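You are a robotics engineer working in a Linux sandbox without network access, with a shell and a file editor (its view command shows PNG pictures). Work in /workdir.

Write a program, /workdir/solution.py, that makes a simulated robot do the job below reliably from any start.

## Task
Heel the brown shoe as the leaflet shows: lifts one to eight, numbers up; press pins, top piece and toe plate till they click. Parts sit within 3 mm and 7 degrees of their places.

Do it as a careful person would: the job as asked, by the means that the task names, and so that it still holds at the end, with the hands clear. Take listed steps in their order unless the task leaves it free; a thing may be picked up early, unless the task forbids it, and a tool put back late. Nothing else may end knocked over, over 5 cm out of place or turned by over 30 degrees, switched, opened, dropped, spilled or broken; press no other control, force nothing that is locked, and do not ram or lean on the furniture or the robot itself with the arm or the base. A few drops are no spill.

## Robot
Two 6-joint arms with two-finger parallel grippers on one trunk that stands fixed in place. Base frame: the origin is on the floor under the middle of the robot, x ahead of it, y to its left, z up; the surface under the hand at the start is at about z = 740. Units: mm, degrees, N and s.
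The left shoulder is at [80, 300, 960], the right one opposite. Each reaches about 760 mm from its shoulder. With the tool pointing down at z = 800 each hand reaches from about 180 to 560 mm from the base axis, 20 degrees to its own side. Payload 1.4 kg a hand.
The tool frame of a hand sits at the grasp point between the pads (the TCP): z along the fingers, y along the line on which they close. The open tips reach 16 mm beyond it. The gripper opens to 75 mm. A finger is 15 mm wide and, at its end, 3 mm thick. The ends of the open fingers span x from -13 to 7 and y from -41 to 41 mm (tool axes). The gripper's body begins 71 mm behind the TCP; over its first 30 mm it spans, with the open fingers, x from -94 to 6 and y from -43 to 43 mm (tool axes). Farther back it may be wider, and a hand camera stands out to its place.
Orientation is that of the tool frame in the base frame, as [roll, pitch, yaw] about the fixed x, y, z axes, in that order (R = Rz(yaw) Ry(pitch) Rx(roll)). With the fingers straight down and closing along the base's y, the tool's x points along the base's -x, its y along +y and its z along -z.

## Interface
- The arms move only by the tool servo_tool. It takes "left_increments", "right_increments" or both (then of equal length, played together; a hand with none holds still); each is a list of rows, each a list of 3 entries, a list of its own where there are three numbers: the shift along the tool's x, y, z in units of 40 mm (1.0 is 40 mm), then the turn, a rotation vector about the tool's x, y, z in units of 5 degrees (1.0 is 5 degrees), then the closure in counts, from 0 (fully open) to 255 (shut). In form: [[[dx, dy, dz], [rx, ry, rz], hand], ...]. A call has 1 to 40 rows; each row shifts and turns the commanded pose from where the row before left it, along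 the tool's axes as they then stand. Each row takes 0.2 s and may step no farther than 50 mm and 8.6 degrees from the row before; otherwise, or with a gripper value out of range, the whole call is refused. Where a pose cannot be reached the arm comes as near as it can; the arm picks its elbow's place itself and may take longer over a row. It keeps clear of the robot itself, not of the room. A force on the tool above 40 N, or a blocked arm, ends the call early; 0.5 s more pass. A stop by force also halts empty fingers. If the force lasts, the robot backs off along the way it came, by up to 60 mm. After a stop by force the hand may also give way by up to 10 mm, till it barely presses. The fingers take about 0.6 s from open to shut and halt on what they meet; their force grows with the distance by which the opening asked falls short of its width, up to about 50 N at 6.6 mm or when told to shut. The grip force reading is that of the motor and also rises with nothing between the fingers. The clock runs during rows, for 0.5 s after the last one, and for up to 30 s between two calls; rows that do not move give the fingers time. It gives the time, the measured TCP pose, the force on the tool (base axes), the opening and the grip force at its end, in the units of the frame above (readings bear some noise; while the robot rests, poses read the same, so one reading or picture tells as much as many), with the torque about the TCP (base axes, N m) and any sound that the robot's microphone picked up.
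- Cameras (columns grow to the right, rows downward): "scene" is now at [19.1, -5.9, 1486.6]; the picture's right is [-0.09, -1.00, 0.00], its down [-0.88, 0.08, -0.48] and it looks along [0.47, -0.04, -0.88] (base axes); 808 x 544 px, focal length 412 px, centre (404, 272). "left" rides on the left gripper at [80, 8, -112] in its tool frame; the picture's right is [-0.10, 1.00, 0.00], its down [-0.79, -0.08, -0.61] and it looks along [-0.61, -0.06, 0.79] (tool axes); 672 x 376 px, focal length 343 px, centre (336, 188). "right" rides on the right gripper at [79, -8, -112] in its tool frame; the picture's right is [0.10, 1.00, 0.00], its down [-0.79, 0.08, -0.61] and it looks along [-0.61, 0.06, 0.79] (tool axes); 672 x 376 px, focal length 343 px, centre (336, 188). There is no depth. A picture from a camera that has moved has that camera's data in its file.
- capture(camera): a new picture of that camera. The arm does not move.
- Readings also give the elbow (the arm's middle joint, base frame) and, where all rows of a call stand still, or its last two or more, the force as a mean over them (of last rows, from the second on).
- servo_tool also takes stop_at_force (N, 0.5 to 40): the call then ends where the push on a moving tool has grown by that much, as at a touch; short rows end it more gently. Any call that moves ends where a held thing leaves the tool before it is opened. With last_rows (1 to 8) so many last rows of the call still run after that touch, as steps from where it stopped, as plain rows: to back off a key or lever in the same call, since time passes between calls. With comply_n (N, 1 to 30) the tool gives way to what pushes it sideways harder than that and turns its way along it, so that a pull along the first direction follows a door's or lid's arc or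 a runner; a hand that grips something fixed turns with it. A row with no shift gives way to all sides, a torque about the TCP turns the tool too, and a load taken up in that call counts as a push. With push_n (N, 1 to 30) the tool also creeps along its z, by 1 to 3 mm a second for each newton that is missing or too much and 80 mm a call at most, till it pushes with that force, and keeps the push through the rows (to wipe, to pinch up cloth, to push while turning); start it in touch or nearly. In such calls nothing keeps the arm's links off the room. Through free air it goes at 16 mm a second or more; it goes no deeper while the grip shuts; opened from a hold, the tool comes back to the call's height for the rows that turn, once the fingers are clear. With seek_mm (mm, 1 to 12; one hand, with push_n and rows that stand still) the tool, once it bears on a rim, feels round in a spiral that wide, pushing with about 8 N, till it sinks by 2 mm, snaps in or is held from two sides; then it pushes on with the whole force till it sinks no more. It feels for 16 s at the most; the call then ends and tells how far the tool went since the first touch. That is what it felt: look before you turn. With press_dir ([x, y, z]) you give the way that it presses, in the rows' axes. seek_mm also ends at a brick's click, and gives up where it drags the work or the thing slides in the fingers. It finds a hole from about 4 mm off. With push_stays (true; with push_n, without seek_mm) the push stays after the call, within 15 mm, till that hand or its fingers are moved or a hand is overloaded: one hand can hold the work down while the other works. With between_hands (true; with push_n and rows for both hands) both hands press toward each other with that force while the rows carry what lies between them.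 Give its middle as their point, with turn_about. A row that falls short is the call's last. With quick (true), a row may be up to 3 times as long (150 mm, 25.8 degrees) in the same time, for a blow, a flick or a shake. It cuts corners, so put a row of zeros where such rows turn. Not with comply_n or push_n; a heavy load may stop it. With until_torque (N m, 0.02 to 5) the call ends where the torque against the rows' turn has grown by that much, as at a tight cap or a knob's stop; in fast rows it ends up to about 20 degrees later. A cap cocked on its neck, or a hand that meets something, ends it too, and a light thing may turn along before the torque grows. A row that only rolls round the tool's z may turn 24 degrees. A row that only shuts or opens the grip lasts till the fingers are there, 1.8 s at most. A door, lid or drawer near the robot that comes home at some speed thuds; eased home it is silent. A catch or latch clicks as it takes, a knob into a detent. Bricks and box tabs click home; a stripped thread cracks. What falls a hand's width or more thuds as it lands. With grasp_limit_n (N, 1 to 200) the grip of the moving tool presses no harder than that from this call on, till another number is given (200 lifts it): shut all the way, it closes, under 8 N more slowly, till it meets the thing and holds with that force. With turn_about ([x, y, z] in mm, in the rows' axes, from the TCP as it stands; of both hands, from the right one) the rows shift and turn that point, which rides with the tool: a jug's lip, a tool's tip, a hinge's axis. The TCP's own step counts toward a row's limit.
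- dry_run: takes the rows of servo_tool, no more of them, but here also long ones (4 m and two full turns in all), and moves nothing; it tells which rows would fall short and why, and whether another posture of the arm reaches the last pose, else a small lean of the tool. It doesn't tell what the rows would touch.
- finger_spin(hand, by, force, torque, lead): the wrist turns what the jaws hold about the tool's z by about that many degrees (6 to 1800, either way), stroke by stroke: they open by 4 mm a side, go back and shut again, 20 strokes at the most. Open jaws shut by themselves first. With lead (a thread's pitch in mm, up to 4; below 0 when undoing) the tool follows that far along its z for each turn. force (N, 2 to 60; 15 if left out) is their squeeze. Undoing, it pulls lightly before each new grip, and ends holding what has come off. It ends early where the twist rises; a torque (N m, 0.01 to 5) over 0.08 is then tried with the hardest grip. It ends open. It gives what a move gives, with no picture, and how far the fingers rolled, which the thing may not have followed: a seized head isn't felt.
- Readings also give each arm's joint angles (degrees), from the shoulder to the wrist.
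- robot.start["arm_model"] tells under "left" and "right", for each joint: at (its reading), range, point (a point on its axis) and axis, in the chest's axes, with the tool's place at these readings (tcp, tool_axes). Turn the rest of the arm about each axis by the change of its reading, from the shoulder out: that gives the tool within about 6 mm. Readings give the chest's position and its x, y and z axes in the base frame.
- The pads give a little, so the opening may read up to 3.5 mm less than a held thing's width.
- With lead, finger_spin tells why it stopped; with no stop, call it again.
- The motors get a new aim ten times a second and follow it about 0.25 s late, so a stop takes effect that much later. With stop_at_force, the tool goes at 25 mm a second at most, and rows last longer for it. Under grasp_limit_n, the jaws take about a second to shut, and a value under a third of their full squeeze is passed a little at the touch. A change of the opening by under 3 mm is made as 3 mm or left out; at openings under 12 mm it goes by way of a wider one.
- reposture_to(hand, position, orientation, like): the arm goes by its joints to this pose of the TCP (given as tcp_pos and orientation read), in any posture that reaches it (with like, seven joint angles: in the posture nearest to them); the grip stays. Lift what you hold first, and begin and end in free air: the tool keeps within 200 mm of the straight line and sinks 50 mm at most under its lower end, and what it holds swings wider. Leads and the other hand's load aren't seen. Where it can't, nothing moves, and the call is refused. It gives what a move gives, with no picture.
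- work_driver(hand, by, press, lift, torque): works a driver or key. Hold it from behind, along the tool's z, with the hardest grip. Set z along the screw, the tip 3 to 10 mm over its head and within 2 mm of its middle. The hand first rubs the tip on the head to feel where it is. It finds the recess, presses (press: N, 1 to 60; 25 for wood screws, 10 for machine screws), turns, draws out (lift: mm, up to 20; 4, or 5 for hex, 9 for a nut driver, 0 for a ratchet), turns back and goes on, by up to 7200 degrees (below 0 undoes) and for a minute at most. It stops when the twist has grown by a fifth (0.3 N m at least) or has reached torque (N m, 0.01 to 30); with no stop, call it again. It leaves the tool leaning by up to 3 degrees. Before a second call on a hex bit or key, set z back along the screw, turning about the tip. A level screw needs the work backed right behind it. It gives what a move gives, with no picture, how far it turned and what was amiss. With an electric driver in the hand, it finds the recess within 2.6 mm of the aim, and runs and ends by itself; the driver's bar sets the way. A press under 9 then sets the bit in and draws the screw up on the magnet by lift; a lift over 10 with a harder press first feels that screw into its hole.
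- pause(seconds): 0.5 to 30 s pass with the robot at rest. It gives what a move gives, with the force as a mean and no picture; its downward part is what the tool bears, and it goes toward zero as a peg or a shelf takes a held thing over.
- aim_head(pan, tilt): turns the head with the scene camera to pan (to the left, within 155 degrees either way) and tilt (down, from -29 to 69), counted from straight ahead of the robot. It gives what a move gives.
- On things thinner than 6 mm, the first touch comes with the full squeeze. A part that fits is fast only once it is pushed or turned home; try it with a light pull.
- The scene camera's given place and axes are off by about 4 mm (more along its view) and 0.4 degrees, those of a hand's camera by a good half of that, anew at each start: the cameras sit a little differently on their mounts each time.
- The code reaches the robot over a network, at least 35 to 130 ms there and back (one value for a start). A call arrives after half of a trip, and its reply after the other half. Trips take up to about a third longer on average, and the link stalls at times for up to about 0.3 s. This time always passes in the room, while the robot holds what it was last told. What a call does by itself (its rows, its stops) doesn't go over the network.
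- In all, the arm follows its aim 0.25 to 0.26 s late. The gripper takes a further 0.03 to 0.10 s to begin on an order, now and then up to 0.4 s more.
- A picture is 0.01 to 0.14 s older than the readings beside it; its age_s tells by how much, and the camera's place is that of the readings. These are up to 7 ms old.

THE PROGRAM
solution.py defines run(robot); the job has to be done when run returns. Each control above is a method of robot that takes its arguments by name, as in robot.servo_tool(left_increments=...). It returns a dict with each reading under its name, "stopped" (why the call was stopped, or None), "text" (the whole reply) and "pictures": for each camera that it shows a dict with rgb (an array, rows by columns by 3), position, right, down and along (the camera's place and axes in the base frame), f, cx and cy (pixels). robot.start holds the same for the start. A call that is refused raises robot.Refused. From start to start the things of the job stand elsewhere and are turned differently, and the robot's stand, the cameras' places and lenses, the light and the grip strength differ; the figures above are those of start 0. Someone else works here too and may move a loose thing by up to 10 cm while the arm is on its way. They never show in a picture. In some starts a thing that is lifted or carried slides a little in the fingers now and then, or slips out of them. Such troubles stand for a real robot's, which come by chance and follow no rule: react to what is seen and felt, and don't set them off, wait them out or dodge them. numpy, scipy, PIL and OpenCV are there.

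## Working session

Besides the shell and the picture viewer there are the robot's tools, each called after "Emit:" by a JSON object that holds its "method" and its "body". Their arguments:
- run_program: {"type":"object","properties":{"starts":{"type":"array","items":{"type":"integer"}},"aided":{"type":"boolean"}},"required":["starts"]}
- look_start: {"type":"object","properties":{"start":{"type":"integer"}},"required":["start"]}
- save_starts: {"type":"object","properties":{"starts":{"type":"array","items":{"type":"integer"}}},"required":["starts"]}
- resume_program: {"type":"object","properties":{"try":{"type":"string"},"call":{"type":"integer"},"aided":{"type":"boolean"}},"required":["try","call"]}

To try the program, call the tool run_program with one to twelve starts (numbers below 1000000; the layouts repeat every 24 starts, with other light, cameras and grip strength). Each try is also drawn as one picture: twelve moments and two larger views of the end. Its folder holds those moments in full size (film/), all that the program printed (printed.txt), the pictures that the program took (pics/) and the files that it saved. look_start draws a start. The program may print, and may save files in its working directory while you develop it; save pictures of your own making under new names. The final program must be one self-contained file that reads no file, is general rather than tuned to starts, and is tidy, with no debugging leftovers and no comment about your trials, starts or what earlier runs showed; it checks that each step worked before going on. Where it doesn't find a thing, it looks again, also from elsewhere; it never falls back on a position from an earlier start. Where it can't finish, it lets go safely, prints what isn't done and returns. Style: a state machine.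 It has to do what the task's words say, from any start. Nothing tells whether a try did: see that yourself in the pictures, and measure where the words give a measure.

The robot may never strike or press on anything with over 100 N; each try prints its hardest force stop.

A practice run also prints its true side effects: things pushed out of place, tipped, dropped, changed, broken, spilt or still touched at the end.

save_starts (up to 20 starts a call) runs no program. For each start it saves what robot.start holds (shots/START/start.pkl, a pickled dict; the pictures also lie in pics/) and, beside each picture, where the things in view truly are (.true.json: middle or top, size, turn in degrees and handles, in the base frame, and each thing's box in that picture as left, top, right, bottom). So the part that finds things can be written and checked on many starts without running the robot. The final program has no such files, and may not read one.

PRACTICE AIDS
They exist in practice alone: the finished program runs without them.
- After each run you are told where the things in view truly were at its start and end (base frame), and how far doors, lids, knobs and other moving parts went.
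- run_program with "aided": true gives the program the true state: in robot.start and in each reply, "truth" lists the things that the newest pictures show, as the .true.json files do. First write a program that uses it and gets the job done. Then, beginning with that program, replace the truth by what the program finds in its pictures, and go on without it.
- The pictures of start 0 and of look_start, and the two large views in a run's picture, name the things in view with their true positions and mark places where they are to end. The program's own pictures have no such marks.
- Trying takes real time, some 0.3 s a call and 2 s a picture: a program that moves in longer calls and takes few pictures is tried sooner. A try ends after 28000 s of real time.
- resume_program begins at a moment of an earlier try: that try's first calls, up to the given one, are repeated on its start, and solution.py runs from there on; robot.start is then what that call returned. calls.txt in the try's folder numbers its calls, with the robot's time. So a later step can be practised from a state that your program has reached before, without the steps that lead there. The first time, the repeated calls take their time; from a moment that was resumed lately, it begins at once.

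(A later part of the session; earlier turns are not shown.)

Emit:
{"method": "run_program", "body": {"starts": [19,6,1,2,3,4,10,11,12]}}

```text
start 19: the program ran to its end; ended at 723 s after 415 calls; force stops 0; side effects: none; picture: runs/014_start19/film.png
truly, at the start (base frame, mm): number one heel lift middle [590.0, 255.0, 760.0], turned -90.0 degrees; number two heel lift middle [475.0, -331.0, 760.0], turned -90.0 degrees; number three heel lift middle [475.0, 147.0, 760.0], turned -90.0 degrees; number four heel lift middle [590.0, -439.0, 760.0], turned -90.0 degrees; number five heel lift middle [590.0, 145.0, 760.0], turned -90.0 degrees; number six heel lift middle [475.0, 248.0, 760.0], turned -90.0 degrees; number seven heel lift middle [475.0, -443.0, 760.0], turned -90.0 degrees; number eight heel lift middle [590.0, -339.0, 760.0], turned -90.0 degrees; heel pin middle [395.0, -115.0, 775.0], turned -90.0 degrees; heel pin middle [395.0, -160.0, 775.0], turned -90.0 degrees; rubber top piece middle [395.0, -20.0, 762.0], turned -90.0 degrees; toe plate middle [394.0, -247.0, 757.0], turned -90.0 degrees; brown lasted shoe middle [550.0, -125.0, 828.0], turned -90.0 degrees; heel building board middle [505.0, -95.0, 752.0], turned -90.0 degrees; red flannel middle [769.0, 456.0, 758.0], its own corners [[713.0, 508.0, 741.0], [744.0, 401.0, 741.0], [875.0, 381.0, 741.0], [824.0, 567.0, 741.0]], 35% lying open; blue sock middle [756.0, -519.0, 743.0], its own corners (two of the hem, then the upper outer ends) [[697.0, -661.0, 745.0], [827.0, -529.0, 744.0], [772.0, -355.0, 745.0], [714.0, -377.0, 748.0]], the middle of its top edge [743.0, -539.0, 743.0], 100% lying open
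truly, at the end (base frame, mm): number one heel lift middle [550.0, -22.0, 874.0], turned -90.0 degrees; number two heel lift middle [466.0, -13.0, 757.0], turned -75.0 degrees; number three heel lift middle [550.0, -24.0, 879.0], turned -90.0 degrees; number four heel lift middle [550.0, -26.0, 883.0], turned -90.0 degrees; number five heel lift middle [550.0, -27.0, 888.0], turned -90.0 degrees; number six heel lift middle [550.0, -29.0, 892.0], turned -90.0 degrees; number seven heel lift middle [550.0, -29.0, 897.0], turned -90.0 degrees; number eight heel lift middle [549.0, -30.0, 901.0], turned -90.0 degrees; rubber top piece middle [550.0, -32.0, 913.0], turned -91.0 degrees; toe plate middle [553.0, -251.0, 908.0], turned -90.0 degrees; brown lasted shoe middle [550.0, -125.0, 828.0], turned -90.0 degrees; heel building board middle [505.0, -95.0, 752.0], turned -90.0 degrees

start 6: the program ran to its end; ended at 856 s after 508 calls; force stops 0; side effects: none; picture: runs/014_start6/film.png
truly, at the start (base frame, mm): number one heel lift middle [540.0, 405.0, 760.0], turned -90.0 degrees; number two heel lift middle [425.0, -181.0, 760.0], turned -90.0 degrees; number three heel lift middle [425.0, 297.0, 760.0], turned -90.0 degrees; number four heel lift middle [540.0, -289.0, 760.0], turned -90.0 degrees; number five heel lift middle [540.0, 295.0, 760.0], turned -90.0 degrees; number six heel lift middle [425.0, 398.0, 760.0], turned -90.0 degrees; number seven heel lift middle [425.0, -293.0, 760.0], turned -90.0 degrees; number eight heel lift middle [540.0, -189.0, 760.0], turned -90.0 degrees; rubber top piece middle [345.0, 130.0, 762.0], turned -90.0 degrees; toe plate middle [344.0, -97.0, 757.0], turned -90.0 degrees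; heel building board middle [455.0, 55.0, 752.0], turned -90.0 degrees; brown lasted shoe middle [500.0, 25.0, 828.0], turned -90.0 degrees; blue sock middle [706.0, -369.0, 743.0], its own corners (two of the hem, then the upper outer ends) [[647.0, -511.0, 745.0], [777.0, -379.0, 744.0], [722.0, -205.0, 745.0], [664.0, -227.0, 748.0]], the middle of its top edge [693.0, -389.0, 743.0], 100% lying open; right-foot sandal sole middle [555.0, 260.0, 524.0], turned 90.0 degrees; right-foot cork footbed middle [555.0, 392.0, 514.0], turned 90.0 degrees; yellow duster middle [783.0, 409.0, 756.0], its own corners [[884.0, 457.0, 741.0], [858.0, 344.0, 741.0], [793.0, 309.0, 771.0], [671.0, 414.0, 741.0]], 36% lying open
truly, at the end (base frame, mm): number one heel lift middle [501.0, 128.0, 874.0], turned -91.0 degrees; number two heel lift middle [501.0, 126.0, 879.0], turned -91.0 degrees; number three heel lift middle [501.0, 125.0, 883.0], turned -91.0 degrees; number four heel lift middle [501.0, 124.0, 887.0], turned -91.0 degrees; number five heel lift middle [501.0, 122.0, 892.0], turned -90.0 degrees; number six heel lift middle [501.0, 121.0, 896.0], turned -90.0 degrees; number seven heel lift middle [501.0, 120.0, 901.0], turned -90.0 degrees; number eight heel lift middle [501.0, 119.0, 905.0], turned -90.0 degrees; rubber top piece middle [500.0, 118.0, 913.0], turned -91.0 degrees; toe plate middle [503.0, -101.0, 908.0], turned -91.0 degrees; brown lasted shoe middle [500.0, 25.0, 828.0], turned -90.0 degrees; heel building board middle [455.0, 55.0, 752.0], turned -90.0 degrees

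start 1: the program ran to its end; ended at 195 s after 140 calls; force stops 0; side effects: none; picture: runs/014_start1/film.png
truly, at the start (base frame, mm): number one heel lift middle [490.0, 405.0, 760.0], turned -90.0 degrees; number two heel lift middle [375.0, -181.0, 760.0], turned -90.0 degrees; number three heel lift middle [375.0, 297.0, 760.0], turned -90.0 degrees; number four heel lift middle [490.0, -289.0, 760.0], turned -90.0 degrees; number five heel lift middle [490.0, 295.0, 760.0], turned -90.0 degrees; number six heel lift middle [375.0, 398.0, 760.0], turned -90.0 degrees; number seven heel lift middle [375.0, -293.0, 760.0], turned -90.0 degrees; number eight heel lift middle [490.0, -189.0, 760.0], turned -90.0 degrees; rubber top piece middle [295.0, 130.0, 762.0], turned -90.0 degrees; brown lasted shoe middle [450.0, 25.0, 828.0], turned -90.0 degrees; heel building board middle [405.0, 55.0, 752.0], turned -90.0 degrees; blue sock middle [656.0, -369.0, 743.0], its own corners (two of the hem, then the upper outer ends) [[597.0, -511.0, 745.0], [727.0, -379.0, 744.0], [672.0, -205.0, 745.0], [614.0, -227.0, 748.0]], the middle of its top edge [643.0, -389.0, 743.0], 100% lying open; yellow duster middle [733.0, 409.0, 756.0], its own corners [[834.0, 457.0, 741.0], [808.0, 344.0, 741.0], [743.0, 309.0, 771.0], [621.0, 414.0, 741.0]], 36% lying open; right-foot sandal sole middle [505.0, 260.0, 524.0], turned 90.0 degrees; right-foot cork footbed middle [505.0, 392.0, 514.0], turned 90.0 degrees; blue sock middle [761.0, -369.0, 743.0], its own corners (two of the hem, then the upper outer ends) [[702.0, -512.0, 744.0], [832.0, -379.0, 744.0], [777.0, -205.0, 745.0], [719.0, -227.0, 748.0]], the middle of its top edge [748.0,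 -389.0, 743.0], 100% lying open
truly, at the end (base frame, mm): number one heel lift middle [451.0, 127.0, 874.0], turned -91.0 degrees; number two heel lift middle [375.0, -181.0, 760.0], turned -90.0 degrees; number three heel lift middle [375.0, 297.0, 760.0], turned -90.0 degrees; number four heel lift middle [490.0, -289.0, 760.0], turned -90.0 degrees; number five heel lift middle [490.0, 295.0, 760.0], turned -90.0 degrees; number six heel lift middle [375.0, 398.0, 760.0], turned -90.0 degrees; number seven heel lift middle [375.0, -293.0, 760.0], turned -90.0 degrees; number eight heel lift middle [490.0, -189.0, 760.0], turned -90.0 degrees; heel pin middle [450.0, 127.0, 887.0], turned -63.0 degrees; heel pin middle [450.0, 105.0, 887.0], turned -65.0 degrees; rubber top piece middle [295.0, 130.0, 762.0], turned -90.0 degrees; toe plate middle [294.0, -97.0, 757.0], turned -90.0 degrees; brown lasted shoe middle [450.0, 25.0, 828.0], turned -90.0 degrees; heel building board middle [405.0, 55.0, 752.0], turned -90.0 degrees
Stopped: the arm was stopped. Not done: lift 2, lift 3, lift 4, lift 5, lift 6, lift 7, lift 8, top piece, toe plate.

start 2: the program ran to its end; ended at 619 s after 361 calls; force stops 0; side effects: heel lift is still touched; picture: runs/014_start2/film.png
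truly, at the start (base frame, mm): number one heel lift middle [590.0, 405.0, 760.0], turned -90.0 degrees; number two heel lift middle [475.0, -181.0, 760.0], turned -90.0 degrees; number three heel lift middle [475.0, 297.0, 760.0], turned -90.0 degrees; number four heel lift middle [590.0, -289.0, 760.0], turned -90.0 degrees; number five heel lift middle [590.0, 295.0, 760.0], turned -90.0 degrees; number six heel lift middle [475.0, 398.0, 760.0], turned -90.0 degrees; number seven heel lift middle [475.0, -293.0, 760.0], turned -90.0 degrees; number eight heel lift middle [590.0, -189.0, 760.0], turned -90.0 degrees; rubber top piece middle [395.0, 130.0, 762.0], turned -90.0 degrees; toe plate middle [394.0, -97.0, 757.0], turned -90.0 degrees; heel building board middle [505.0, 55.0, 752.0], turned -90.0 degrees; brown lasted shoe middle [550.0, 25.0, 828.0], turned -90.0 degrees; blue sock middle [756.0, -369.0, 743.0], its own corners (two of the hem, then the upper outer ends) [[697.0, -511.0, 745.0], [827.0, -379.0, 744.0], [772.0, -205.0, 745.0], [714.0, -227.0, 748.0]], the middle of its top edge [743.0, -389.0, 743.0], 100% lying open; box lid middle [310.0, -648.0, 668.0], turned -90.0 degrees; right-foot sandal sole middle [605.0, 260.0, 524.0], turned 90.0 degrees; right-foot cork footbed middle [605.0, 392.0, 514.0], turned 90.0 degrees
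truly, at the end (base frame, mm): number one heel lift middle [550.0, 128.0, 874.0], turned -90.0 degrees; number two heel lift middle [286.0, 250.0, 960.0], turned -90.0 degrees; number three heel lift middle [475.0, 297.0, 760.0], turned -90.0 degrees; number four heel lift middle [590.0, -289.0, 760.0], turned -90.0 degrees; number five heel lift middle [590.0, 295.0, 760.0], turned -90.0 degrees; number six heel lift middle [475.0, 398.0, 760.0], turned -90.0 degrees; number seven heel lift middle [475.0, -293.0, 760.0], turned -90.0 degrees; number eight heel lift middle [590.0, -189.0, 760.0], turned -90.0 degrees; heel pin middle [551.0, 105.0, 886.0], turned -70.0 degrees; heel pin middle [550.0, 127.0, 886.0], turned -62.0 degrees; rubber top piece middle [395.0, 130.0, 762.0], turned -90.0 degrees; toe plate middle [394.0, -97.0, 757.0], turned -90.0 degrees; brown lasted shoe middle [550.0, 25.0, 828.0], turned -90.0 degrees; heel building board middle [505.0, 55.0, 752.0], turned -90.0 degrees; yellow right-foot shoe last middle [140.0, -648.0, 1074.0], turned 99.0 degrees
Stopped: the hand does not come to rest in its place. Not done: lift 2, lift 3, lift 4, lift 5, lift 6, lift 7, lift 8, top piece, toe plate.

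start 3: the program ran to its end; ended at 955 s after 603 calls; force stops 0; side effects: heel top is still touched; picture: runs/014_start3/film.png
truly, at the start (base frame, mm): number one heel lift middle [590.0, 355.0, 760.0], turned -90.0 degrees; number two heel lift middle [475.0, -231.0, 760.0], turned -90.0 degrees; number three heel lift middle [475.0, 247.0, 760.0], turned -90.0 degrees; number four heel lift middle [590.0, -339.0, 760.0], turned -90.0 degrees; number five heel lift middle [590.0, 245.0, 760.0], turned -90.0 degrees; number six heel lift middle [475.0, 348.0, 760.0], turned -90.0 degrees; number seven heel lift middle [475.0, -343.0, 760.0], turned -90.0 degrees; number eight heel lift middle [590.0, -239.0, 760.0], turned -90.0 degrees; rubber top piece middle [395.0, 80.0, 762.0], turned -90.0 degrees; toe plate middle [394.0, -147.0, 757.0], turned -90.0 degrees; brown lasted shoe middle [550.0, -25.0, 828.0], turned -90.0 degrees; heel building board middle [505.0, 5.0, 752.0], turned -90.0 degrees; blue sock middle [756.0, -419.0, 743.0], its own corners (two of the hem, then the upper outer ends) [[697.0, -561.0, 745.0], [827.0, -429.0, 744.0], [772.0, -255.0, 745.0], [714.0, -277.0, 748.0]], the middle of its top edge [743.0, -439.0, 743.0], 100% lying open; right-foot cork footbed middle [605.0, 342.0, 514.0], turned 90.0 degrees
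truly, at the end (base frame, mm): number one heel lift middle [551.0, 78.0, 874.0], turned -90.0 degrees; number two heel lift middle [551.0, 76.0, 879.0], turned -90.0 degrees; number three heel lift middle [551.0, 75.0, 883.0], turned -91.0 degrees; number four heel lift middle [552.0, 73.0, 887.0], turned -92.0 degrees; number five heel lift middle [552.0, 72.0, 892.0], turned -93.0 degrees; number six heel lift middle [552.0, 71.0, 896.0], turned -94.0 degrees; number seven heel lift middle [552.0, 69.0, 901.0], turned -94.0 degrees; number eight heel lift middle [552.0, 68.0, 905.0], turned -94.0 degrees; rubber top piece middle [293.0, 305.0, 954.0], turned -89.0 degrees; toe plate middle [394.0, -147.0, 757.0], turned -90.0 degrees; brown lasted shoe middle [551.0, -25.0, 828.0], turned -90.0 degrees; heel building board middle [505.0, 5.0, 752.0], turned -90.0 degrees
Stopped: the top piece did not click. Not done: top piece, toe plate.

start 4: the program ran to its end; ended at 682 s after 403 calls; force stops 0; side effects: heel lift is still touched; picture: runs/014_start4/film.png
truly, at the start (base frame, mm): number one heel lift middle [590.0, 305.0, 760.0], turned -90.0 degrees; number two heel lift middle [475.0, -281.0, 760.0], turned -90.0 degrees; number three heel lift middle [475.0, 197.0, 760.0], turned -90.0 degrees; number four heel lift middle [590.0, -389.0, 760.0], turned -90.0 degrees; number five heel lift middle [590.0, 195.0, 760.0], turned -90.0 degrees; number six heel lift middle [475.0, 298.0, 760.0], turned -90.0 degrees; number seven heel lift middle [475.0, -393.0, 760.0], turned -90.0 degrees; number eight heel lift middle [590.0, -289.0, 760.0], turned -90.0 degrees; heel pin middle [395.0, -110.0, 775.0], turned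 -90.0 degrees; rubber top piece middle [395.0, 30.0, 762.0], turned -90.0 degrees; toe plate middle [394.0, -197.0, 757.0], turned -90.0 degrees; brown lasted shoe middle [550.0, -75.0, 828.0], turned -90.0 degrees; heel building board middle [505.0, -45.0, 752.0], turned -90.0 degrees; green box left lid wing middle [532.0, 208.0, 621.0], turned to 0.0 degrees (shut 90.0, open 0.0); blue sock middle [756.0, -469.0, 743.0], its own corners (two of the hem, then the upper outer ends) [[697.0, -611.0, 745.0], [827.0, -479.0, 744.0], [772.0, -305.0, 745.0], [714.0, -327.0, 748.0]], the middle of its top edge [743.0, -489.0, 743.0], 100% lying open; right-foot cork footbed middle [605.0, 292.0, 514.0], turned 90.0 degrees
truly, at the end (base frame, mm): number one heel lift middle [550.0, 28.0, 874.0], turned -90.0 degrees; number two heel lift middle [551.0, 26.0, 879.0], turned -91.0 degrees; number three heel lift middle [551.0, 24.0, 883.0], turned -91.0 degrees; number four heel lift middle [551.0, 23.0, 888.0], turned -91.0 degrees; number five heel lift middle [290.0, 259.0, 954.0], turned -88.0 degrees; number six heel lift middle [475.0, 298.0, 760.0], turned -90.0 degrees; number seven heel lift middle [475.0, -393.0, 760.0], turned -90.0 degrees; number eight heel lift middle [590.0, -289.0, 760.0], turned -90.0 degrees; heel pin middle [551.0, 4.0, 887.0], turned -70.0 degrees; heel pin middle [551.0, 27.0, 887.0], turned -67.0 degrees; rubber top piece middle [395.0, 30.0, 762.0], turned -90.0 degrees; toe plate middle [394.0, -197.0, 757.0], turned -90.0 degrees; brown lasted shoe middle [550.0, -75.0, 828.0], turned -90.0 degrees; heel building board middle [505.0, -45.0, 752.0], turned -90.0 degrees; green box left lid wing middle [532.0, 208.0, 621.0],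 turned to 0.0 degrees (shut 90.0, open 0.0)
truly, parts that move: green box left lid wing turns from 90 (shut) to 0 (open) degrees: 0 at the start, 0 to 0 on the way, 0 at the end
Stopped: the lift 5 did not go on. Not done: lift 5, lift 6, lift 7, lift 8, top piece, toe plate.

start 10: the program ran to its end; ended at 817 s after 626 calls; force stops 0; side effects: none; picture: runs/014_start10/film.png
truly, at the start (base frame, mm): number one heel lift middle [540.0, 255.0, 760.0], turned -90.0 degrees; number two heel lift middle [425.0, -331.0, 760.0], turned -90.0 degrees; number three heel lift middle [425.0, 147.0, 760.0], turned -90.0 degrees; number four heel lift middle [540.0, -439.0, 760.0], turned -90.0 degrees; number five heel lift middle [540.0, 145.0, 760.0], turned -90.0 degrees; number six heel lift middle [425.0, 248.0, 760.0], turned -90.0 degrees; number seven heel lift middle [425.0, -443.0, 760.0], turned -90.0 degrees; number eight heel lift middle [540.0, -339.0, 760.0], turned -90.0 degrees; heel pin middle [345.0, -115.0, 775.0], turned -90.0 degrees; heel pin middle [345.0, -160.0, 775.0], turned -90.0 degrees; toe plate middle [344.0, -247.0, 757.0], turned -90.0 degrees; brown lasted shoe middle [500.0, -125.0, 828.0], turned -90.0 degrees; heel building board middle [455.0, -95.0, 752.0], turned -90.0 degrees; red flannel middle [719.0, 456.0, 758.0], its own corners [[663.0, 508.0, 741.0], [694.0, 401.0, 741.0], [825.0, 381.0, 741.0], [774.0, 567.0, 741.0]], 35% lying open; blue sock middle [706.0, -519.0, 743.0], its own corners (two of the hem, then the upper outer ends) [[647.0, -661.0, 745.0], [777.0, -529.0, 744.0], [722.0, -355.0, 745.0], [664.0, -377.0, 748.0]], the middle of its top edge [693.0, -539.0, 743.0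], 100% lying open; right-foot cork footbed middle [555.0, 242.0, 514.0], turned 90.0 degrees
truly, at the end (base frame, mm): number one heel lift middle [501.0, -22.0, 874.0], turned -90.0 degrees; number two heel lift middle [501.0, -24.0, 879.0], turned -91.0 degrees; number three heel lift middle [501.0, -25.0, 883.0], turned -91.0 degrees; number four heel lift middle [501.0, -26.0, 888.0], turned -91.0 degrees; number five heel lift middle [617.0, -22.0, 751.0], turned -95.0 degrees; number six heel lift middle [502.0, -29.0, 892.0], turned -91.0 degrees; number seven heel lift middle [438.0, -26.0, 760.0], turned -60.0 degrees; number eight heel lift middle [497.0, -32.0, 912.0], turned -92.0 degrees; rubber top piece middle [345.0, -20.0, 762.0], turned -90.0 degrees; toe plate middle [344.0, -247.0, 757.0], turned -90.0 degrees; brown lasted shoe middle [500.0, -125.0, 828.0], turned -90.0 degrees; heel building board middle [455.0, -95.0, 752.0], turned -90.0 degrees
Stopped: the lift 8 is nowhere to be seen. Not done: lift 8, top piece, toe plate.

start 11: the program ran to its end; ended at 202 s after 142 calls; force stops 0; side effects: none; picture: runs/014_start11/film.png
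truly, at the start (base frame, mm): number one heel lift middle [540.0, 455.0, 760.0], turned -90.0 degrees; number two heel lift middle [425.0, -131.0, 760.0], turned -90.0 degrees; number three heel lift middle [425.0, 347.0, 760.0], turned -90.0 degrees; number four heel lift middle [540.0, -239.0, 760.0], turned -90.0 degrees; number five heel lift middle [540.0, 345.0, 760.0], turned -90.0 degrees; number six heel lift middle [425.0, 448.0, 760.0], turned -90.0 degrees; number seven heel lift middle [425.0, -243.0, 760.0], turned -90.0 degrees; number eight heel lift middle [540.0, -139.0, 760.0], turned -90.0 degrees; rubber top piece middle [345.0, 180.0, 762.0], turned -90.0 degrees; brown lasted shoe middle [500.0, 75.0, 828.0], turned -90.0 degrees; heel building board middle [455.0, 105.0, 752.0], turned -90.0 degrees; green box left lid wing middle [482.0, 358.0, 621.0], turned to 0.0 degrees (shut 90.0, open 0.0); blue sock middle [706.0, -319.0, 743.0], its own corners (two of the hem, then the upper outer ends) [[647.0, -461.0, 745.0], [777.0, -329.0, 744.0], [722.0, -155.0, 745.0], [664.0, -177.0, 748.0]], the middle of its top edge [693.0, -339.0, 743.0], 100% lying open; right-foot sandal sole middle [555.0, 310.0, 524.0], turned 90.0 degrees; left-foot cork footbed middle [555.0, -232.0, 514.0], turned 90.0 degrees; right-foot cork footbed middle [555.0, 442.0, 514.0], turned 90.0 degrees
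truly, at the end (base frame, mm): number one heel lift middle [499.0, 178.0, 874.0], turned -90.0 degrees; number two heel lift middle [425.0, -131.0, 760.0], turned -90.0 degrees; number three heel lift middle [425.0, 347.0, 760.0], turned -90.0 degrees; number four heel lift middle [540.0, -239.0, 760.0], turned -90.0 degrees; number five heel lift middle [540.0, 345.0, 760.0], turned -90.0 degrees; number six heel lift middle [425.0, 448.0, 760.0], turned -90.0 degrees; number seven heel lift middle [425.0, -243.0, 760.0], turned -90.0 degrees; number eight heel lift middle [540.0, -139.0, 760.0], turned -90.0 degrees; heel pin middle [499.0, 155.0, 886.0], turned -70.0 degrees; heel pin middle [500.0, 177.0, 886.0], turned -59.0 degrees; rubber top piece middle [345.0, 180.0, 762.0], turned -90.0 degrees; toe plate middle [344.0, -47.0, 757.0], turned -90.0 degrees; brown lasted shoe middle [500.0, 75.0, 828.0], turned -90.0 degrees; heel building board middle [455.0, 105.0, 752.0], turned -90.0 degrees; green box left lid wing middle [482.0, 358.0, 621.0], turned to 0.0 degrees (shut 90.0, open 0.0)
truly, parts that move: green box left lid wing turns from 90 (shut) to 0 (open) degrees: 0 at the start, 0 to 0 on the way, 0 at the end
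Stopped: the arm was stopped. Not done: lift 2, lift 3, lift 4, lift 5, lift 6, lift 7, lift 8, top piece, toe plate.

start 12: the program ran to its end; ended at 404 s after 400 calls; force stops 0; side effects: none; picture: runs/014_start12/film.png
truly, at the start (base frame, mm): number one heel lift middle [540.0, 355.0, 760.0], turned -90.0 degrees; number two heel lift middle [425.0, -231.0, 760.0], turned -90.0 degrees; number three heel lift middle [425.0, 247.0, 760.0], turned -90.0 degrees; number four heel lift middle [540.0, -339.0, 760.0], turned -90.0 degrees; number five heel lift middle [540.0, 245.0, 760.0], turned -90.0 degrees; number six heel lift middle [425.0, 348.0, 760.0], turned -90.0 degrees; number seven heel lift middle [425.0, -343.0, 760.0], turned -90.0 degrees; number eight heel lift middle [540.0, -239.0, 760.0], turned -90.0 degrees; rubber top piece middle [345.0, 80.0, 762.0], turned -90.0 degrees; toe plate middle [344.0, -147.0, 757.0], turned -90.0 degrees; brown lasted shoe middle [500.0, -25.0, 828.0], turned -90.0 degrees; heel building board middle [455.0, 5.0, 752.0], turned -90.0 degrees; blue sock middle [706.0, -419.0, 743.0], its own corners (two of the hem, then the upper outer ends) [[647.0, -561.0, 745.0], [777.0, -429.0, 744.0], [722.0, -255.0, 745.0], [664.0, -277.0, 748.0]], the middle of its top edge [693.0, -439.0, 743.0], 100% lying open; yellow duster middle [783.0, 359.0, 756.0], its own corners [[884.0, 407.0, 741.0], [858.0, 294.0, 741.0], [793.0, 259.0, 771.0], [671.0, 364.0, 741.0]], 36% lying open; red flannel middle [719.0, 556.0, 758.0], its own corners [[663.0, 608.0, 741.0], [694.0, 501.0, 741.0], [825.0, 481.0, 741.0], [774.0, 667.0, 741.0]], 35% lying open
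truly, at the end (base frame, mm): number one heel lift middle [540.0, 355.0, 760.0], turned -90.0 degrees; number two heel lift middle [425.0, -231.0, 760.0], turned -90.0 degrees; number three heel lift middle [425.0, 247.0, 760.0], turned -90.0 degrees; number four heel lift middle [540.0, -339.0, 760.0], turned -90.0 degrees; number five heel lift middle [540.0, 245.0, 760.0], turned -90.0 degrees; number six heel lift middle [425.0, 348.0, 760.0], turned -90.0 degrees; number seven heel lift middle [425.0, -343.0, 760.0], turned -90.0 degrees; number eight heel lift middle [540.0, -239.0, 760.0], turned -90.0 degrees; heel pin middle [345.0, -15.0, 775.0], turned -90.0 degrees; heel pin middle [345.0, -60.0, 775.0], turned -90.0 degrees; rubber top piece middle [345.0, 80.0, 762.0], turned -90.0 degrees; toe plate middle [344.0, -147.0, 757.0], turned -90.0 degrees; brown lasted shoe middle [500.0, -25.0, 828.0], turned -90.0 degrees; heel building board middle [455.0, 5.0, 752.0], turned -90.0 degrees
Stopped: the pin 1 is nowhere to be seen. Not done: pin 1, pin 2, lift 1, lift 2, lift 3, lift 4, lift 5, lift 6, lift 7, lift 8, top piece, toe plate.
```

```bash
cd /workdir; cat > dev/sum.sh <<'E'
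for d in /workdir/runs/$1*; do echo "--- $(basename $d) snaps $(grep -c "'snap" $d/log.txt) $(tail -1 $d/log.txt)"; grep -E "XX|!!|Error|follow" $d/log.txt | grep -v "{'heard': 'snap'}" | sed -e 's/  */ /g; s/\[ /[/g; s/ \]/]/g; s/; the commanded pose is now the measured one//' | cut -c1-${3:-130} | head -${2:-7}; done
E
sh dev/sum.sh 014
```

```text
--- 014_start1 snaps 2 [140 195] real time 217
[88 136] !! servo_tool {'left hand out of reach, approached as far as the arm can': 'row 9 (row 9: the arm would meet the other ar
[88 136] XX pick lift 2 the arm was stopped
[93 141] !! servo_tool {'left hand out of reach, approached as far as the arm can': 'row 2 (row 2: the arm would meet the other ar
[93 141] XX pick lift 2 the arm was stopped
[98 147] !! servo_tool {'left hand out of reach, approached as far as the arm can': 'row 2 (row 2: the arm would meet the other ar
[98 147] XX pick lift 2 the arm was stopped
[103 152] !! servo_tool {'left hand out of reach, approached as far as the arm can': 'row 1 (row 1: the arm would meet the other a
--- 014_start10 snaps 2 [626 817] real time 1067
[181 300] !! servo_tool {'heard': 'thud'}
[232 392] !! servo_tool {'heard': 'thud'}
[246 412] follow lift 8 False ['0.52/0.82 [-0.6 0.4 -8.2 2.3 0.4 -2.9]', '0.61/0.87 [-0.6 2.1 -9.6 -3.7 2.9 -3.1]']
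[246 412] XX check lift 8 the lift 8 is not where it was expected
[283 450] XX locate lift 8 the lift 8 is nowhere to be seen
[321 491] XX locate lift 8 the lift 8 is nowhere to be seen
[359 532] XX locate lift 8 the lift 8 is nowhere to be seen
--- 014_start11 snaps 2 [142 202] real time 239
[96 151] !! servo_tool {'left hand out of reach, approached as far as the arm can': 'row 9 (row 9: the arm would meet the other ar
[96 151] XX pick lift 2 the arm was stopped
[101 156] !! servo_tool {'left hand out of reach, approached as far as the arm can': 'row 1 (row 1: the arm would meet the other a
[101 156] XX pick lift 2 the arm was stopped
[106 161] !! servo_tool {'left hand out of reach, approached as far as the arm can': 'row 2 (row 2: the arm would meet the other a
[106 161] XX pick lift 2 the arm was stopped
[111 167] !! servo_tool {'left hand out of reach, approached as far as the arm can': 'row 2 (row 2: the arm would meet the other a
--- 014_start12 snaps 0 [400 404] real time 507
[19 26] follow pin 1 False ['0.67/1.00 [-2.2 1.7 0.9 -3.4 -2.1 0.5]', '0.53/1.00 [-1.5 1.2 -0.5 -4.9 -3.9 0.2]']
[19 26] XX pick pin 1 the pin 1 is not where it was expected
[57 65] XX locate pin 1 the pin 1 is nowhere to be seen
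[95 103] XX locate pin 1 the pin 1 is nowhere to be seen
[133 140] XX locate pin 1 the pin 1 is nowhere to be seen
[171 178] XX locate pin 1 the pin 1 is nowhere to be seen
[209 215] XX locate pin 1 the pin 1 is nowhere to be seen
--- 014_start19 snaps 4 [415 723] real time 1055
[134 222] !! servo_tool {'heard': 'thud'}
[371 654] follow shoe False ['0.96/0.09 [-0.4 -0.1 -0.1 0. -0. -0.2]', '0.96/0.09 [-0.4 -0.1 -0.1 0. -0. -0.2]']
[371 654] XX press top piece the shoe is not where it was expected
--- 014_start2 snaps 2 [361 619] real time 858
[145 236] XX offer lift 2 the lift 2 did not go on
[172 285] XX offer lift 2 the hand does not come to rest in its place
[199 334] XX offer lift 2 the hand does not come to rest in its place
[215 360] XX offer lift 2 the lift 2 did not go on
[224 375] XX offer lift 2 the lift 2 did not go on
[253 426] XX offer lift 2 the lift 2 did not go on
[280 475] XX offer lift 2 the hand does not come to rest in its place
--- 014_start3 snaps 2 [603 955] real time 1636
[105 169] XX offer lift 1 the lift 1 did not go on
[119 192] XX offer lift 1 the lift 1 did not go on
[397 670] XX push top piece the top piece did not click
[416 696] XX push top piece the top piece did not click
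[437 722] XX push top piece the top piece did not click
[463 759] XX push top piece the top piece did not click
[486 789] XX push top piece the top piece did not click
--- 014_start4 snaps 2 [403 682] real time 973
[238 403] XX offer lift 5 the lift 5 did not go on
[248 419] XX offer lift 5 the lift 5 did not go on
[265 448] XX offer lift 5 the lift 5 did not go on
[281 473] XX offer lift 5 the lift 5 did not go on
[297 500] XX offer lift 5 the lift 5 did not go on
[311 523] XX offer lift 5 the lift 5 did not go on
[338 572] XX offer lift 5 the hand does not come to rest in its place
--- 014_start6 snaps 4 [508 856] real time 1418
[82 132] follow lift 1 True ['0.50/1.00 [0.1 2.2 -3.5 -4.9 0.2 -0.4]', '0.89/1.00 [-0.1 -0.4 -5.7 3.2 0.1 0.1]']
[330 569] XX push top piece the top piece did not click
[350 597] XX push top piece the top piece did not click
[371 628] XX push top piece the top piece did not click
[399 679] XX offer top piece the hand does not come to rest in its place
```

```bash
cd /workdir; ls; wc -l src/*; cat src/1_*.py src/2_*.py
```

```text
dev
pics
runs
shots
solution.py
src
start0
v
   90 src/1_geometry.py
  169 src/2_shapes.py
  221 src/3_vision.py
  301 src/4_world.py
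  158 src/5_arm.py
  159 src/6_bench.py
  302 src/7_job.py
 1400 total
"""Heels the brown shoe: two pins, lifts one to eight, the top piece and the toe plate.

The hand cameras find each thing by its outline. One Kalman filter holds the places of the
things together with the errors of the arms, and every picture refines both. A state machine
(class Job) takes the parts in the leaflet's order and checks each step before the next.
Units: mm, degrees, N. Poses are 4 x 4 matrices; a step is a small shift and turn (6 numbers).
"""
import enum
import functools
import itertools
from typing import NamedTuple

import cv2
import numpy as np

RAD = np.pi / 180
UP = np.array([0.0, 0.0, 1.0])


# ---------------------------------------------------------------- rigid motions

def unit(vectors):
    return vectors / (np.linalg.norm(vectors, axis=-1, keepdims=True) + 1e-12)


def turn(vector):
    return cv2.Rodrigues(np.asarray(vector, float) * RAD)[0]


def turn_of(rotation):
    return cv2.Rodrigues(np.ascontiguousarray(rotation))[0].ravel() / RAD


def squared_up(axes):
    """The rotation whose columns are nearest to the three given axes."""
    u, _, v = np.linalg.svd(np.array(axes, float).T)
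    return u @ v


def pose(rotation, position=(0, 0, 0)):
    result = np.eye(4)
    result[:3, :3], result[:3, 3] = rotation, position
    return result


def shift(x=0.0, y=0.0, z=0.0):
    return pose(np.eye(3), (x, y, z))


def spin(x=0.0, y=0.0, z=0.0):
    return pose(turn((x, y, z)))


def inverse(frame):
    return pose(frame[:3, :3].T, -frame[:3, :3].T @ frame[:3, 3])


def carry(frame, points):
    return np.asarray(points, float) @ frame[:3, :3].T + frame[:3, 3]


def step(values):
    return pose(turn(values[3:]), values[:3])


def step_between(first, second):
    change = inverse(first) @ second
    return np.r_[change[:3, 3], turn_of(change[:3, :3])]


def adjoint(frame):
    """Takes a step in the frame's own axes to the same motion about the outer origin."""
    result = np.zeros((6, 6))
    result[:3, :3] = result[3:, 3:] = frame[:3, :3]
    result[:3, 3:] = np.cross(frame[:3, 3], frame[:3, :3].T).T * RAD
    return result


def heading(vector):
    return np.arctan2(vector[1], vector[0]) / RAD


def lean_of(frame):
    return np.arccos(np.clip(frame[2, 2], -1, 1)) / RAD


def levelled(frame):
    return pose(turn(UP * heading(frame[:3, 0])), frame[:3, 3])


# ---------------------------------------------------------------- shapes of the things
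# Flat things and the shoe: origin on the top face between the two holes, x toward the back of
# the heel. Pins: origin at the lower end, z along the pin.

BOARD_Z = 749.0
REST_HEIGHT = 9.0
BLOCK_HEIGHT = 15.8
SEAT_HEIGHT = 122.8
LIFT_THICKNESS, TOP_THICKNESS, PLATE_THICKNESS, PEG_LENGTH = 4.5, 8.0, 3.5, 5.5
PIN_LENGTH, PIN_RADIUS, PIN_DEPTH = 51.0, 2.5, 10.5
HOLE_X, BREAST_X, BLOCK_HOLE_X = 11.0, -23.0, 22.5
TOE = np.array([-210.1, -4.0, 36.1])
STAND = np.array([(-91, 0, -117), (125, 60, 6)])  # middle and half size of the shoe's foot plate

SOLE = [
    (-124.7, 46.4, 36.1), (-133.2, 47.5, 36.1), (-143.4, 48.0, 36.1), (-156.1, 47.1, 36.1),
    (-166.4, 45.5, 36.1), (-176.4, 43.3, 36.1), (-188.7, 38.8, 36.1), (-203.5, 32.1, 36.1),
    (-211.2, 27.9, 36.1), (-225.0, 19.3, 36.1), (-229.5, 15.4, 36.1), (-233.6, 9.7, 36.1),
    (-233.6, -15.7, 36.1), (-228.4, -23.4, 36.1), (-221.1, -28.5, 36.1), (-213.1, -33.1, 36.1),
    (-198.8, -39.8, 36.1), (-190.6, -42.6, 36.1), (-177.1, -46.2, 36.1), (-167.5, -46.8, 36.1),
    (-144.1, -46.3, 36.1), (-133.3, -44.1, 36.1), (-122.5, -39.2, 36.1), (-112.9, -34.8, 34.6),
    (-98.0, -29.2, 29.3), (-84.2, -24.8, 22.3), (-75.8, -24.0, 17.6), (-65.9, -24.4, 12.2),
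    (-56.9, -25.2, 7.7), (-48.7, -26.1, 4.3), (-41.7, -26.9, 2.0), (-34.5, -28.0, 0.7),
    (-25.8, -29.8, 0), (-17.3, -31.5, 0), (-9.6, -32.7, 0), (23.2, -32.6, 0), (31.4, -30.3, 0),
    (39.6, -25.8, 0), (44.4, -21.6, 0), (48.3, -15.5, 0), (51.4, -5.9, 0), (51.5, 5.4, 0),
    (50.2, 10.5, 0), (47.4, 17.7, 0), (41.8, 24.7, 0), (32.2, 30.3, 0), (22.9, 32.9, 0),
    (11.2, 34.0, 0), (2.8, 34.5, 0), (-12.9, 34.5, 0), (-29.2, 34.0, 0.1), (-37.4, 33.7, 1.0),
    (-45.7, 33.8, 3.4), (-54.1, 34.1, 6.5), (-62.4, 34.5, 10.2), (-70.5, 35.2, 14.6),
    (-78.3, 36.1, 19.1), (-85.6, 37.6, 23.1), (-101.3, 42.0, 30.7), (-109.2, 43.8, 33.4),
    (-117.8, 45.4, 35.6)]
PLATE_HALF = [(7.2, 33.0), (-8.0, 24.7), (-17.1, 18.3), (-21.4, 11.9)]

# The numerals 1 to 8 as 12 x 16 bitmaps of 1 mm dots; each lift bears its numeral twice.
NUMERALS = [np.unpackbits(np.frombuffer(bytes.fromhex(bits), np.uint8)).reshape(16, 12) for bits in (
    "0000701f03702700700700700700700700700703fe3fe000",
    "0001f83fc79e70e00e01e03c0780f01e03c07807fe7fe7fe",
    "0001f83fc71c70e00c01c0780f801c00e20e70e3fc3fc000",
    "00003c07c07c0fc0dc19c39c31c61cffffff01c01c01c000",
    "0003fc3fc3003003003783fc30e00e00600e70e3fc1f8000",
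    "0001f83fc79c7007007f8ffc79c70e70e70e71e3fc3f80e0",
    "0007fe7fe00e00c01c0180380700700e00e00e00c00c0000",
    "0003fc7fc71e70e70e39c1f83fc70e70e70e70e7fe3fc0f0")]
NUMERAL_Y = (13.1, -13.9)

# The hand, in its tool frame; a finger's y counts from its inner face.
FINGERTIP = np.array([2.0, 0.0, 12.3])  # the middle of a finger's rounded end
FINGERTIP_RADIUS = 4.0
FINGER_LINES = [((6.15, 2.31, 15.14), (6.31, 7.22, -12.88), 12),
                ((6.31, 7.22, -12.88), (6.70, 20.09, -44.59), 16),
                ((-2.37, -0.04, 16.80), (-16.80, -0.09, 1.31), 10),
                ((-16.80, -0.09, 1.31), (-48.40, 1.85, -35.20), 12)]
FINGER_HULL = [(6, 0, 16), (6, 2.5, 15), (-2, 0, 16), (-17, 0, 1), (-78, 2, -70), (6.5, 7.2, -13),
               (7, 0, -70), (7, 20, -45), (7, 24, -56), (7, 24, -70)]


def both_fingers(points, opening):
    points = np.asarray(points, float) + (0, opening / 2, 0)
    return [points, points * (1, -1, 1)]


def along_line(start, end, count):
    start, end = np.array(start, float), np.array(end, float)
    shares = (np.arange(count)[:, None] + 0.5) / count
    return start + shares * (end - start), np.tile(unit(end - start), (count, 1))


def joined(pieces):
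    return tuple(np.concatenate(column) for column in zip(*pieces))


class Slab:
    """A plate with a counterclockwise outline, round holes or rivets, and a colour or number."""
    size_doubt = 0.003

    def __init__(self, outline, thickness, marks, radius, face, spacing=2.5, depth=None, plain=False):
        self.outline = np.array([(*corner, 0)[:3] for corner in outline], float)
        self.thickness, self.face = thickness, face
        self.rim, self.rim_way = joined(
            along_line(a, b, max(1, round(np.linalg.norm(b - a) / spacing)))
            for a, b in zip(self.outline, np.roll(self.outline, -1, 0)))
        ring = np.array([turn(UP * angle)[:, 0] for angle in range(0, 360, 30)])
        self.marks = [(mark + radius * ring, np.cross(UP, ring)) for mark in np.array(marks, float)]
        self.corners = np.vstack([self.outline, self.outline - UP * (depth or thickness)])
        self.middle = (self.outline.min(0) + self.outline.max(0)) / 2
        self.size = np.ptp(self.outline, axis=0)
        self.plain = ((self.rim - self.middle) * (0.75, 0.35, 1) + self.middle)[:None if plain else 0:7]
        self.doubt = np.r_[0.1, 0.1, 0.1, 25 / self.size[1], 25 / self.size[0], 8 / self.size.max()]

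    def edges(self, eye, focal):
        """Points and directions of the edges that stand apart when seen from the eye."""
        sight = eye - self.rim
        wall = unit(np.cross(sight, self.rim_way))[:, 2] * self.thickness
        wall *= focal / np.linalg.norm(sight, axis=1)
        lower = wall > 3.5
        upper = (lower | (wall < 0.6)) & (unit(sight)[:, 2] > 0.15)
        return joined([(self.rim[upper], self.rim_way[upper]), *self.marks,
                       (self.rim[lower] - UP * self.thickness, self.rim_way[lower])])

    def hulls(self):
        return [self.corners]


class Rod:
    """A pin with chamfered ends, whose lower part may be sunk in a hole."""
    middle = UP * PIN_LENGTH / 2
    size = np.full(2, 2 * PIN_RADIUS)
    doubt = np.array([0.15, 0.15, 0.4, 0.5, 0.5, 1000])
    size_doubt = 0.05
    sunk = 0.0

    @property
    def corners(self):
        return np.array(list(itertools.product((-2, 2), (-2, 2), (self.sunk, PIN_LENGTH))), float)

    def edges(self, eye, focal):
        side = unit(np.cross(UP, eye))
        pieces = [along_line(way * PIN_RADIUS + (self.sunk + 2) * UP, way * PIN_RADIUS + (PIN_LENGTH - 2) * UP,
                             int(0.6 * (PIN_LENGTH - self.sunk))) for way in (side, -side)]
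        for end, outward in ((PIN_LENGTH, UP), (0, -UP))[:1 if self.sunk else 2]:
            sight = unit(eye - end * UP)
            ahead = unit(outward - sight * (outward @ sight))
            ways = np.array([turn(sight * angle) @ ahead for angle in range(-45, 46, 15)])
            radial = unit(ways * (1, 1, 0))
            face, shoulder = radial * (PIN_RADIUS - 1), radial * PIN_RADIUS - outward
            points = np.where(((face - shoulder) * ways).sum(1, keepdims=True) > 0, face, shoulder)
            pieces.append((points + end * UP, np.cross(sight, ways)))
        return joined(pieces)

    def hulls(self):
        return [self.corners]


class Fingers:
    """The two fingers of a hand at its present opening."""
    middle = np.zeros(3)
    doubt = np.array([0.2, 0.2, 0.2, 0.2, 0.2, 0.2])
    size_doubt = 0.002
    opening = 0.0

    def edges(self, eye, focal):
        return joined(along_line(*line, count) for *ends, count in FINGER_LINES
                      for line in both_fingers(ends, self.opening))

    def hulls(self):
        return both_fingers(FINGER_HULL, self.opening)


def heel_outline(layer):
    radius = 31.0 - layer
    centre = BREAST_X + 72.55 - 2.6 * layer - radius
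    back = [(centre + radius * np.cos(a), radius * np.sin(a)) for a in np.linspace(-90, 90, 25) * RAD]
    return [(BREAST_X, radius), (BREAST_X, -radius), *back]


HEEL_HOLES = [(-HOLE_X, 0, 0), (HOLE_X, 0, 0)]
RIVETS = [(0, -10, 0), (0, 10, 0)]
PINS = ["pin 1", "pin 2"]
LIFTS = [f"lift {number}" for number in range(1, 9)]
SHAPES = {
    "shoe": Slab(SOLE, 4.5, [*HEEL_HOLES, *(TOE + RIVETS)], 2.9, "tan, drilled", spacing=3.5, depth=50, plain=True),
    "block": Slab([(42.5, 15), (-42.5, 15), (-42.5, -15), (42.5, -15)], BLOCK_HEIGHT,
                  [(-BLOCK_HOLE_X, 0, 0), (BLOCK_HOLE_X, 0, 0)], 3.2, "tan, drilled"),
    **{name: Slab(heel_outline(layer), LIFT_THICKNESS, HEEL_HOLES, 2.95, layer)
       for layer, name in enumerate(LIFTS, 1)},
    "top piece": Slab(heel_outline(9), TOP_THICKNESS, [], 0, "black"),
    "toe plate": Slab(PLATE_HALF + [(x, -y) for x, y in PLATE_HALF[::-1]], PLATE_THICKNESS, RIVETS, 2.7, "grey"),
    **{name: Rod() for name in PINS}}
```

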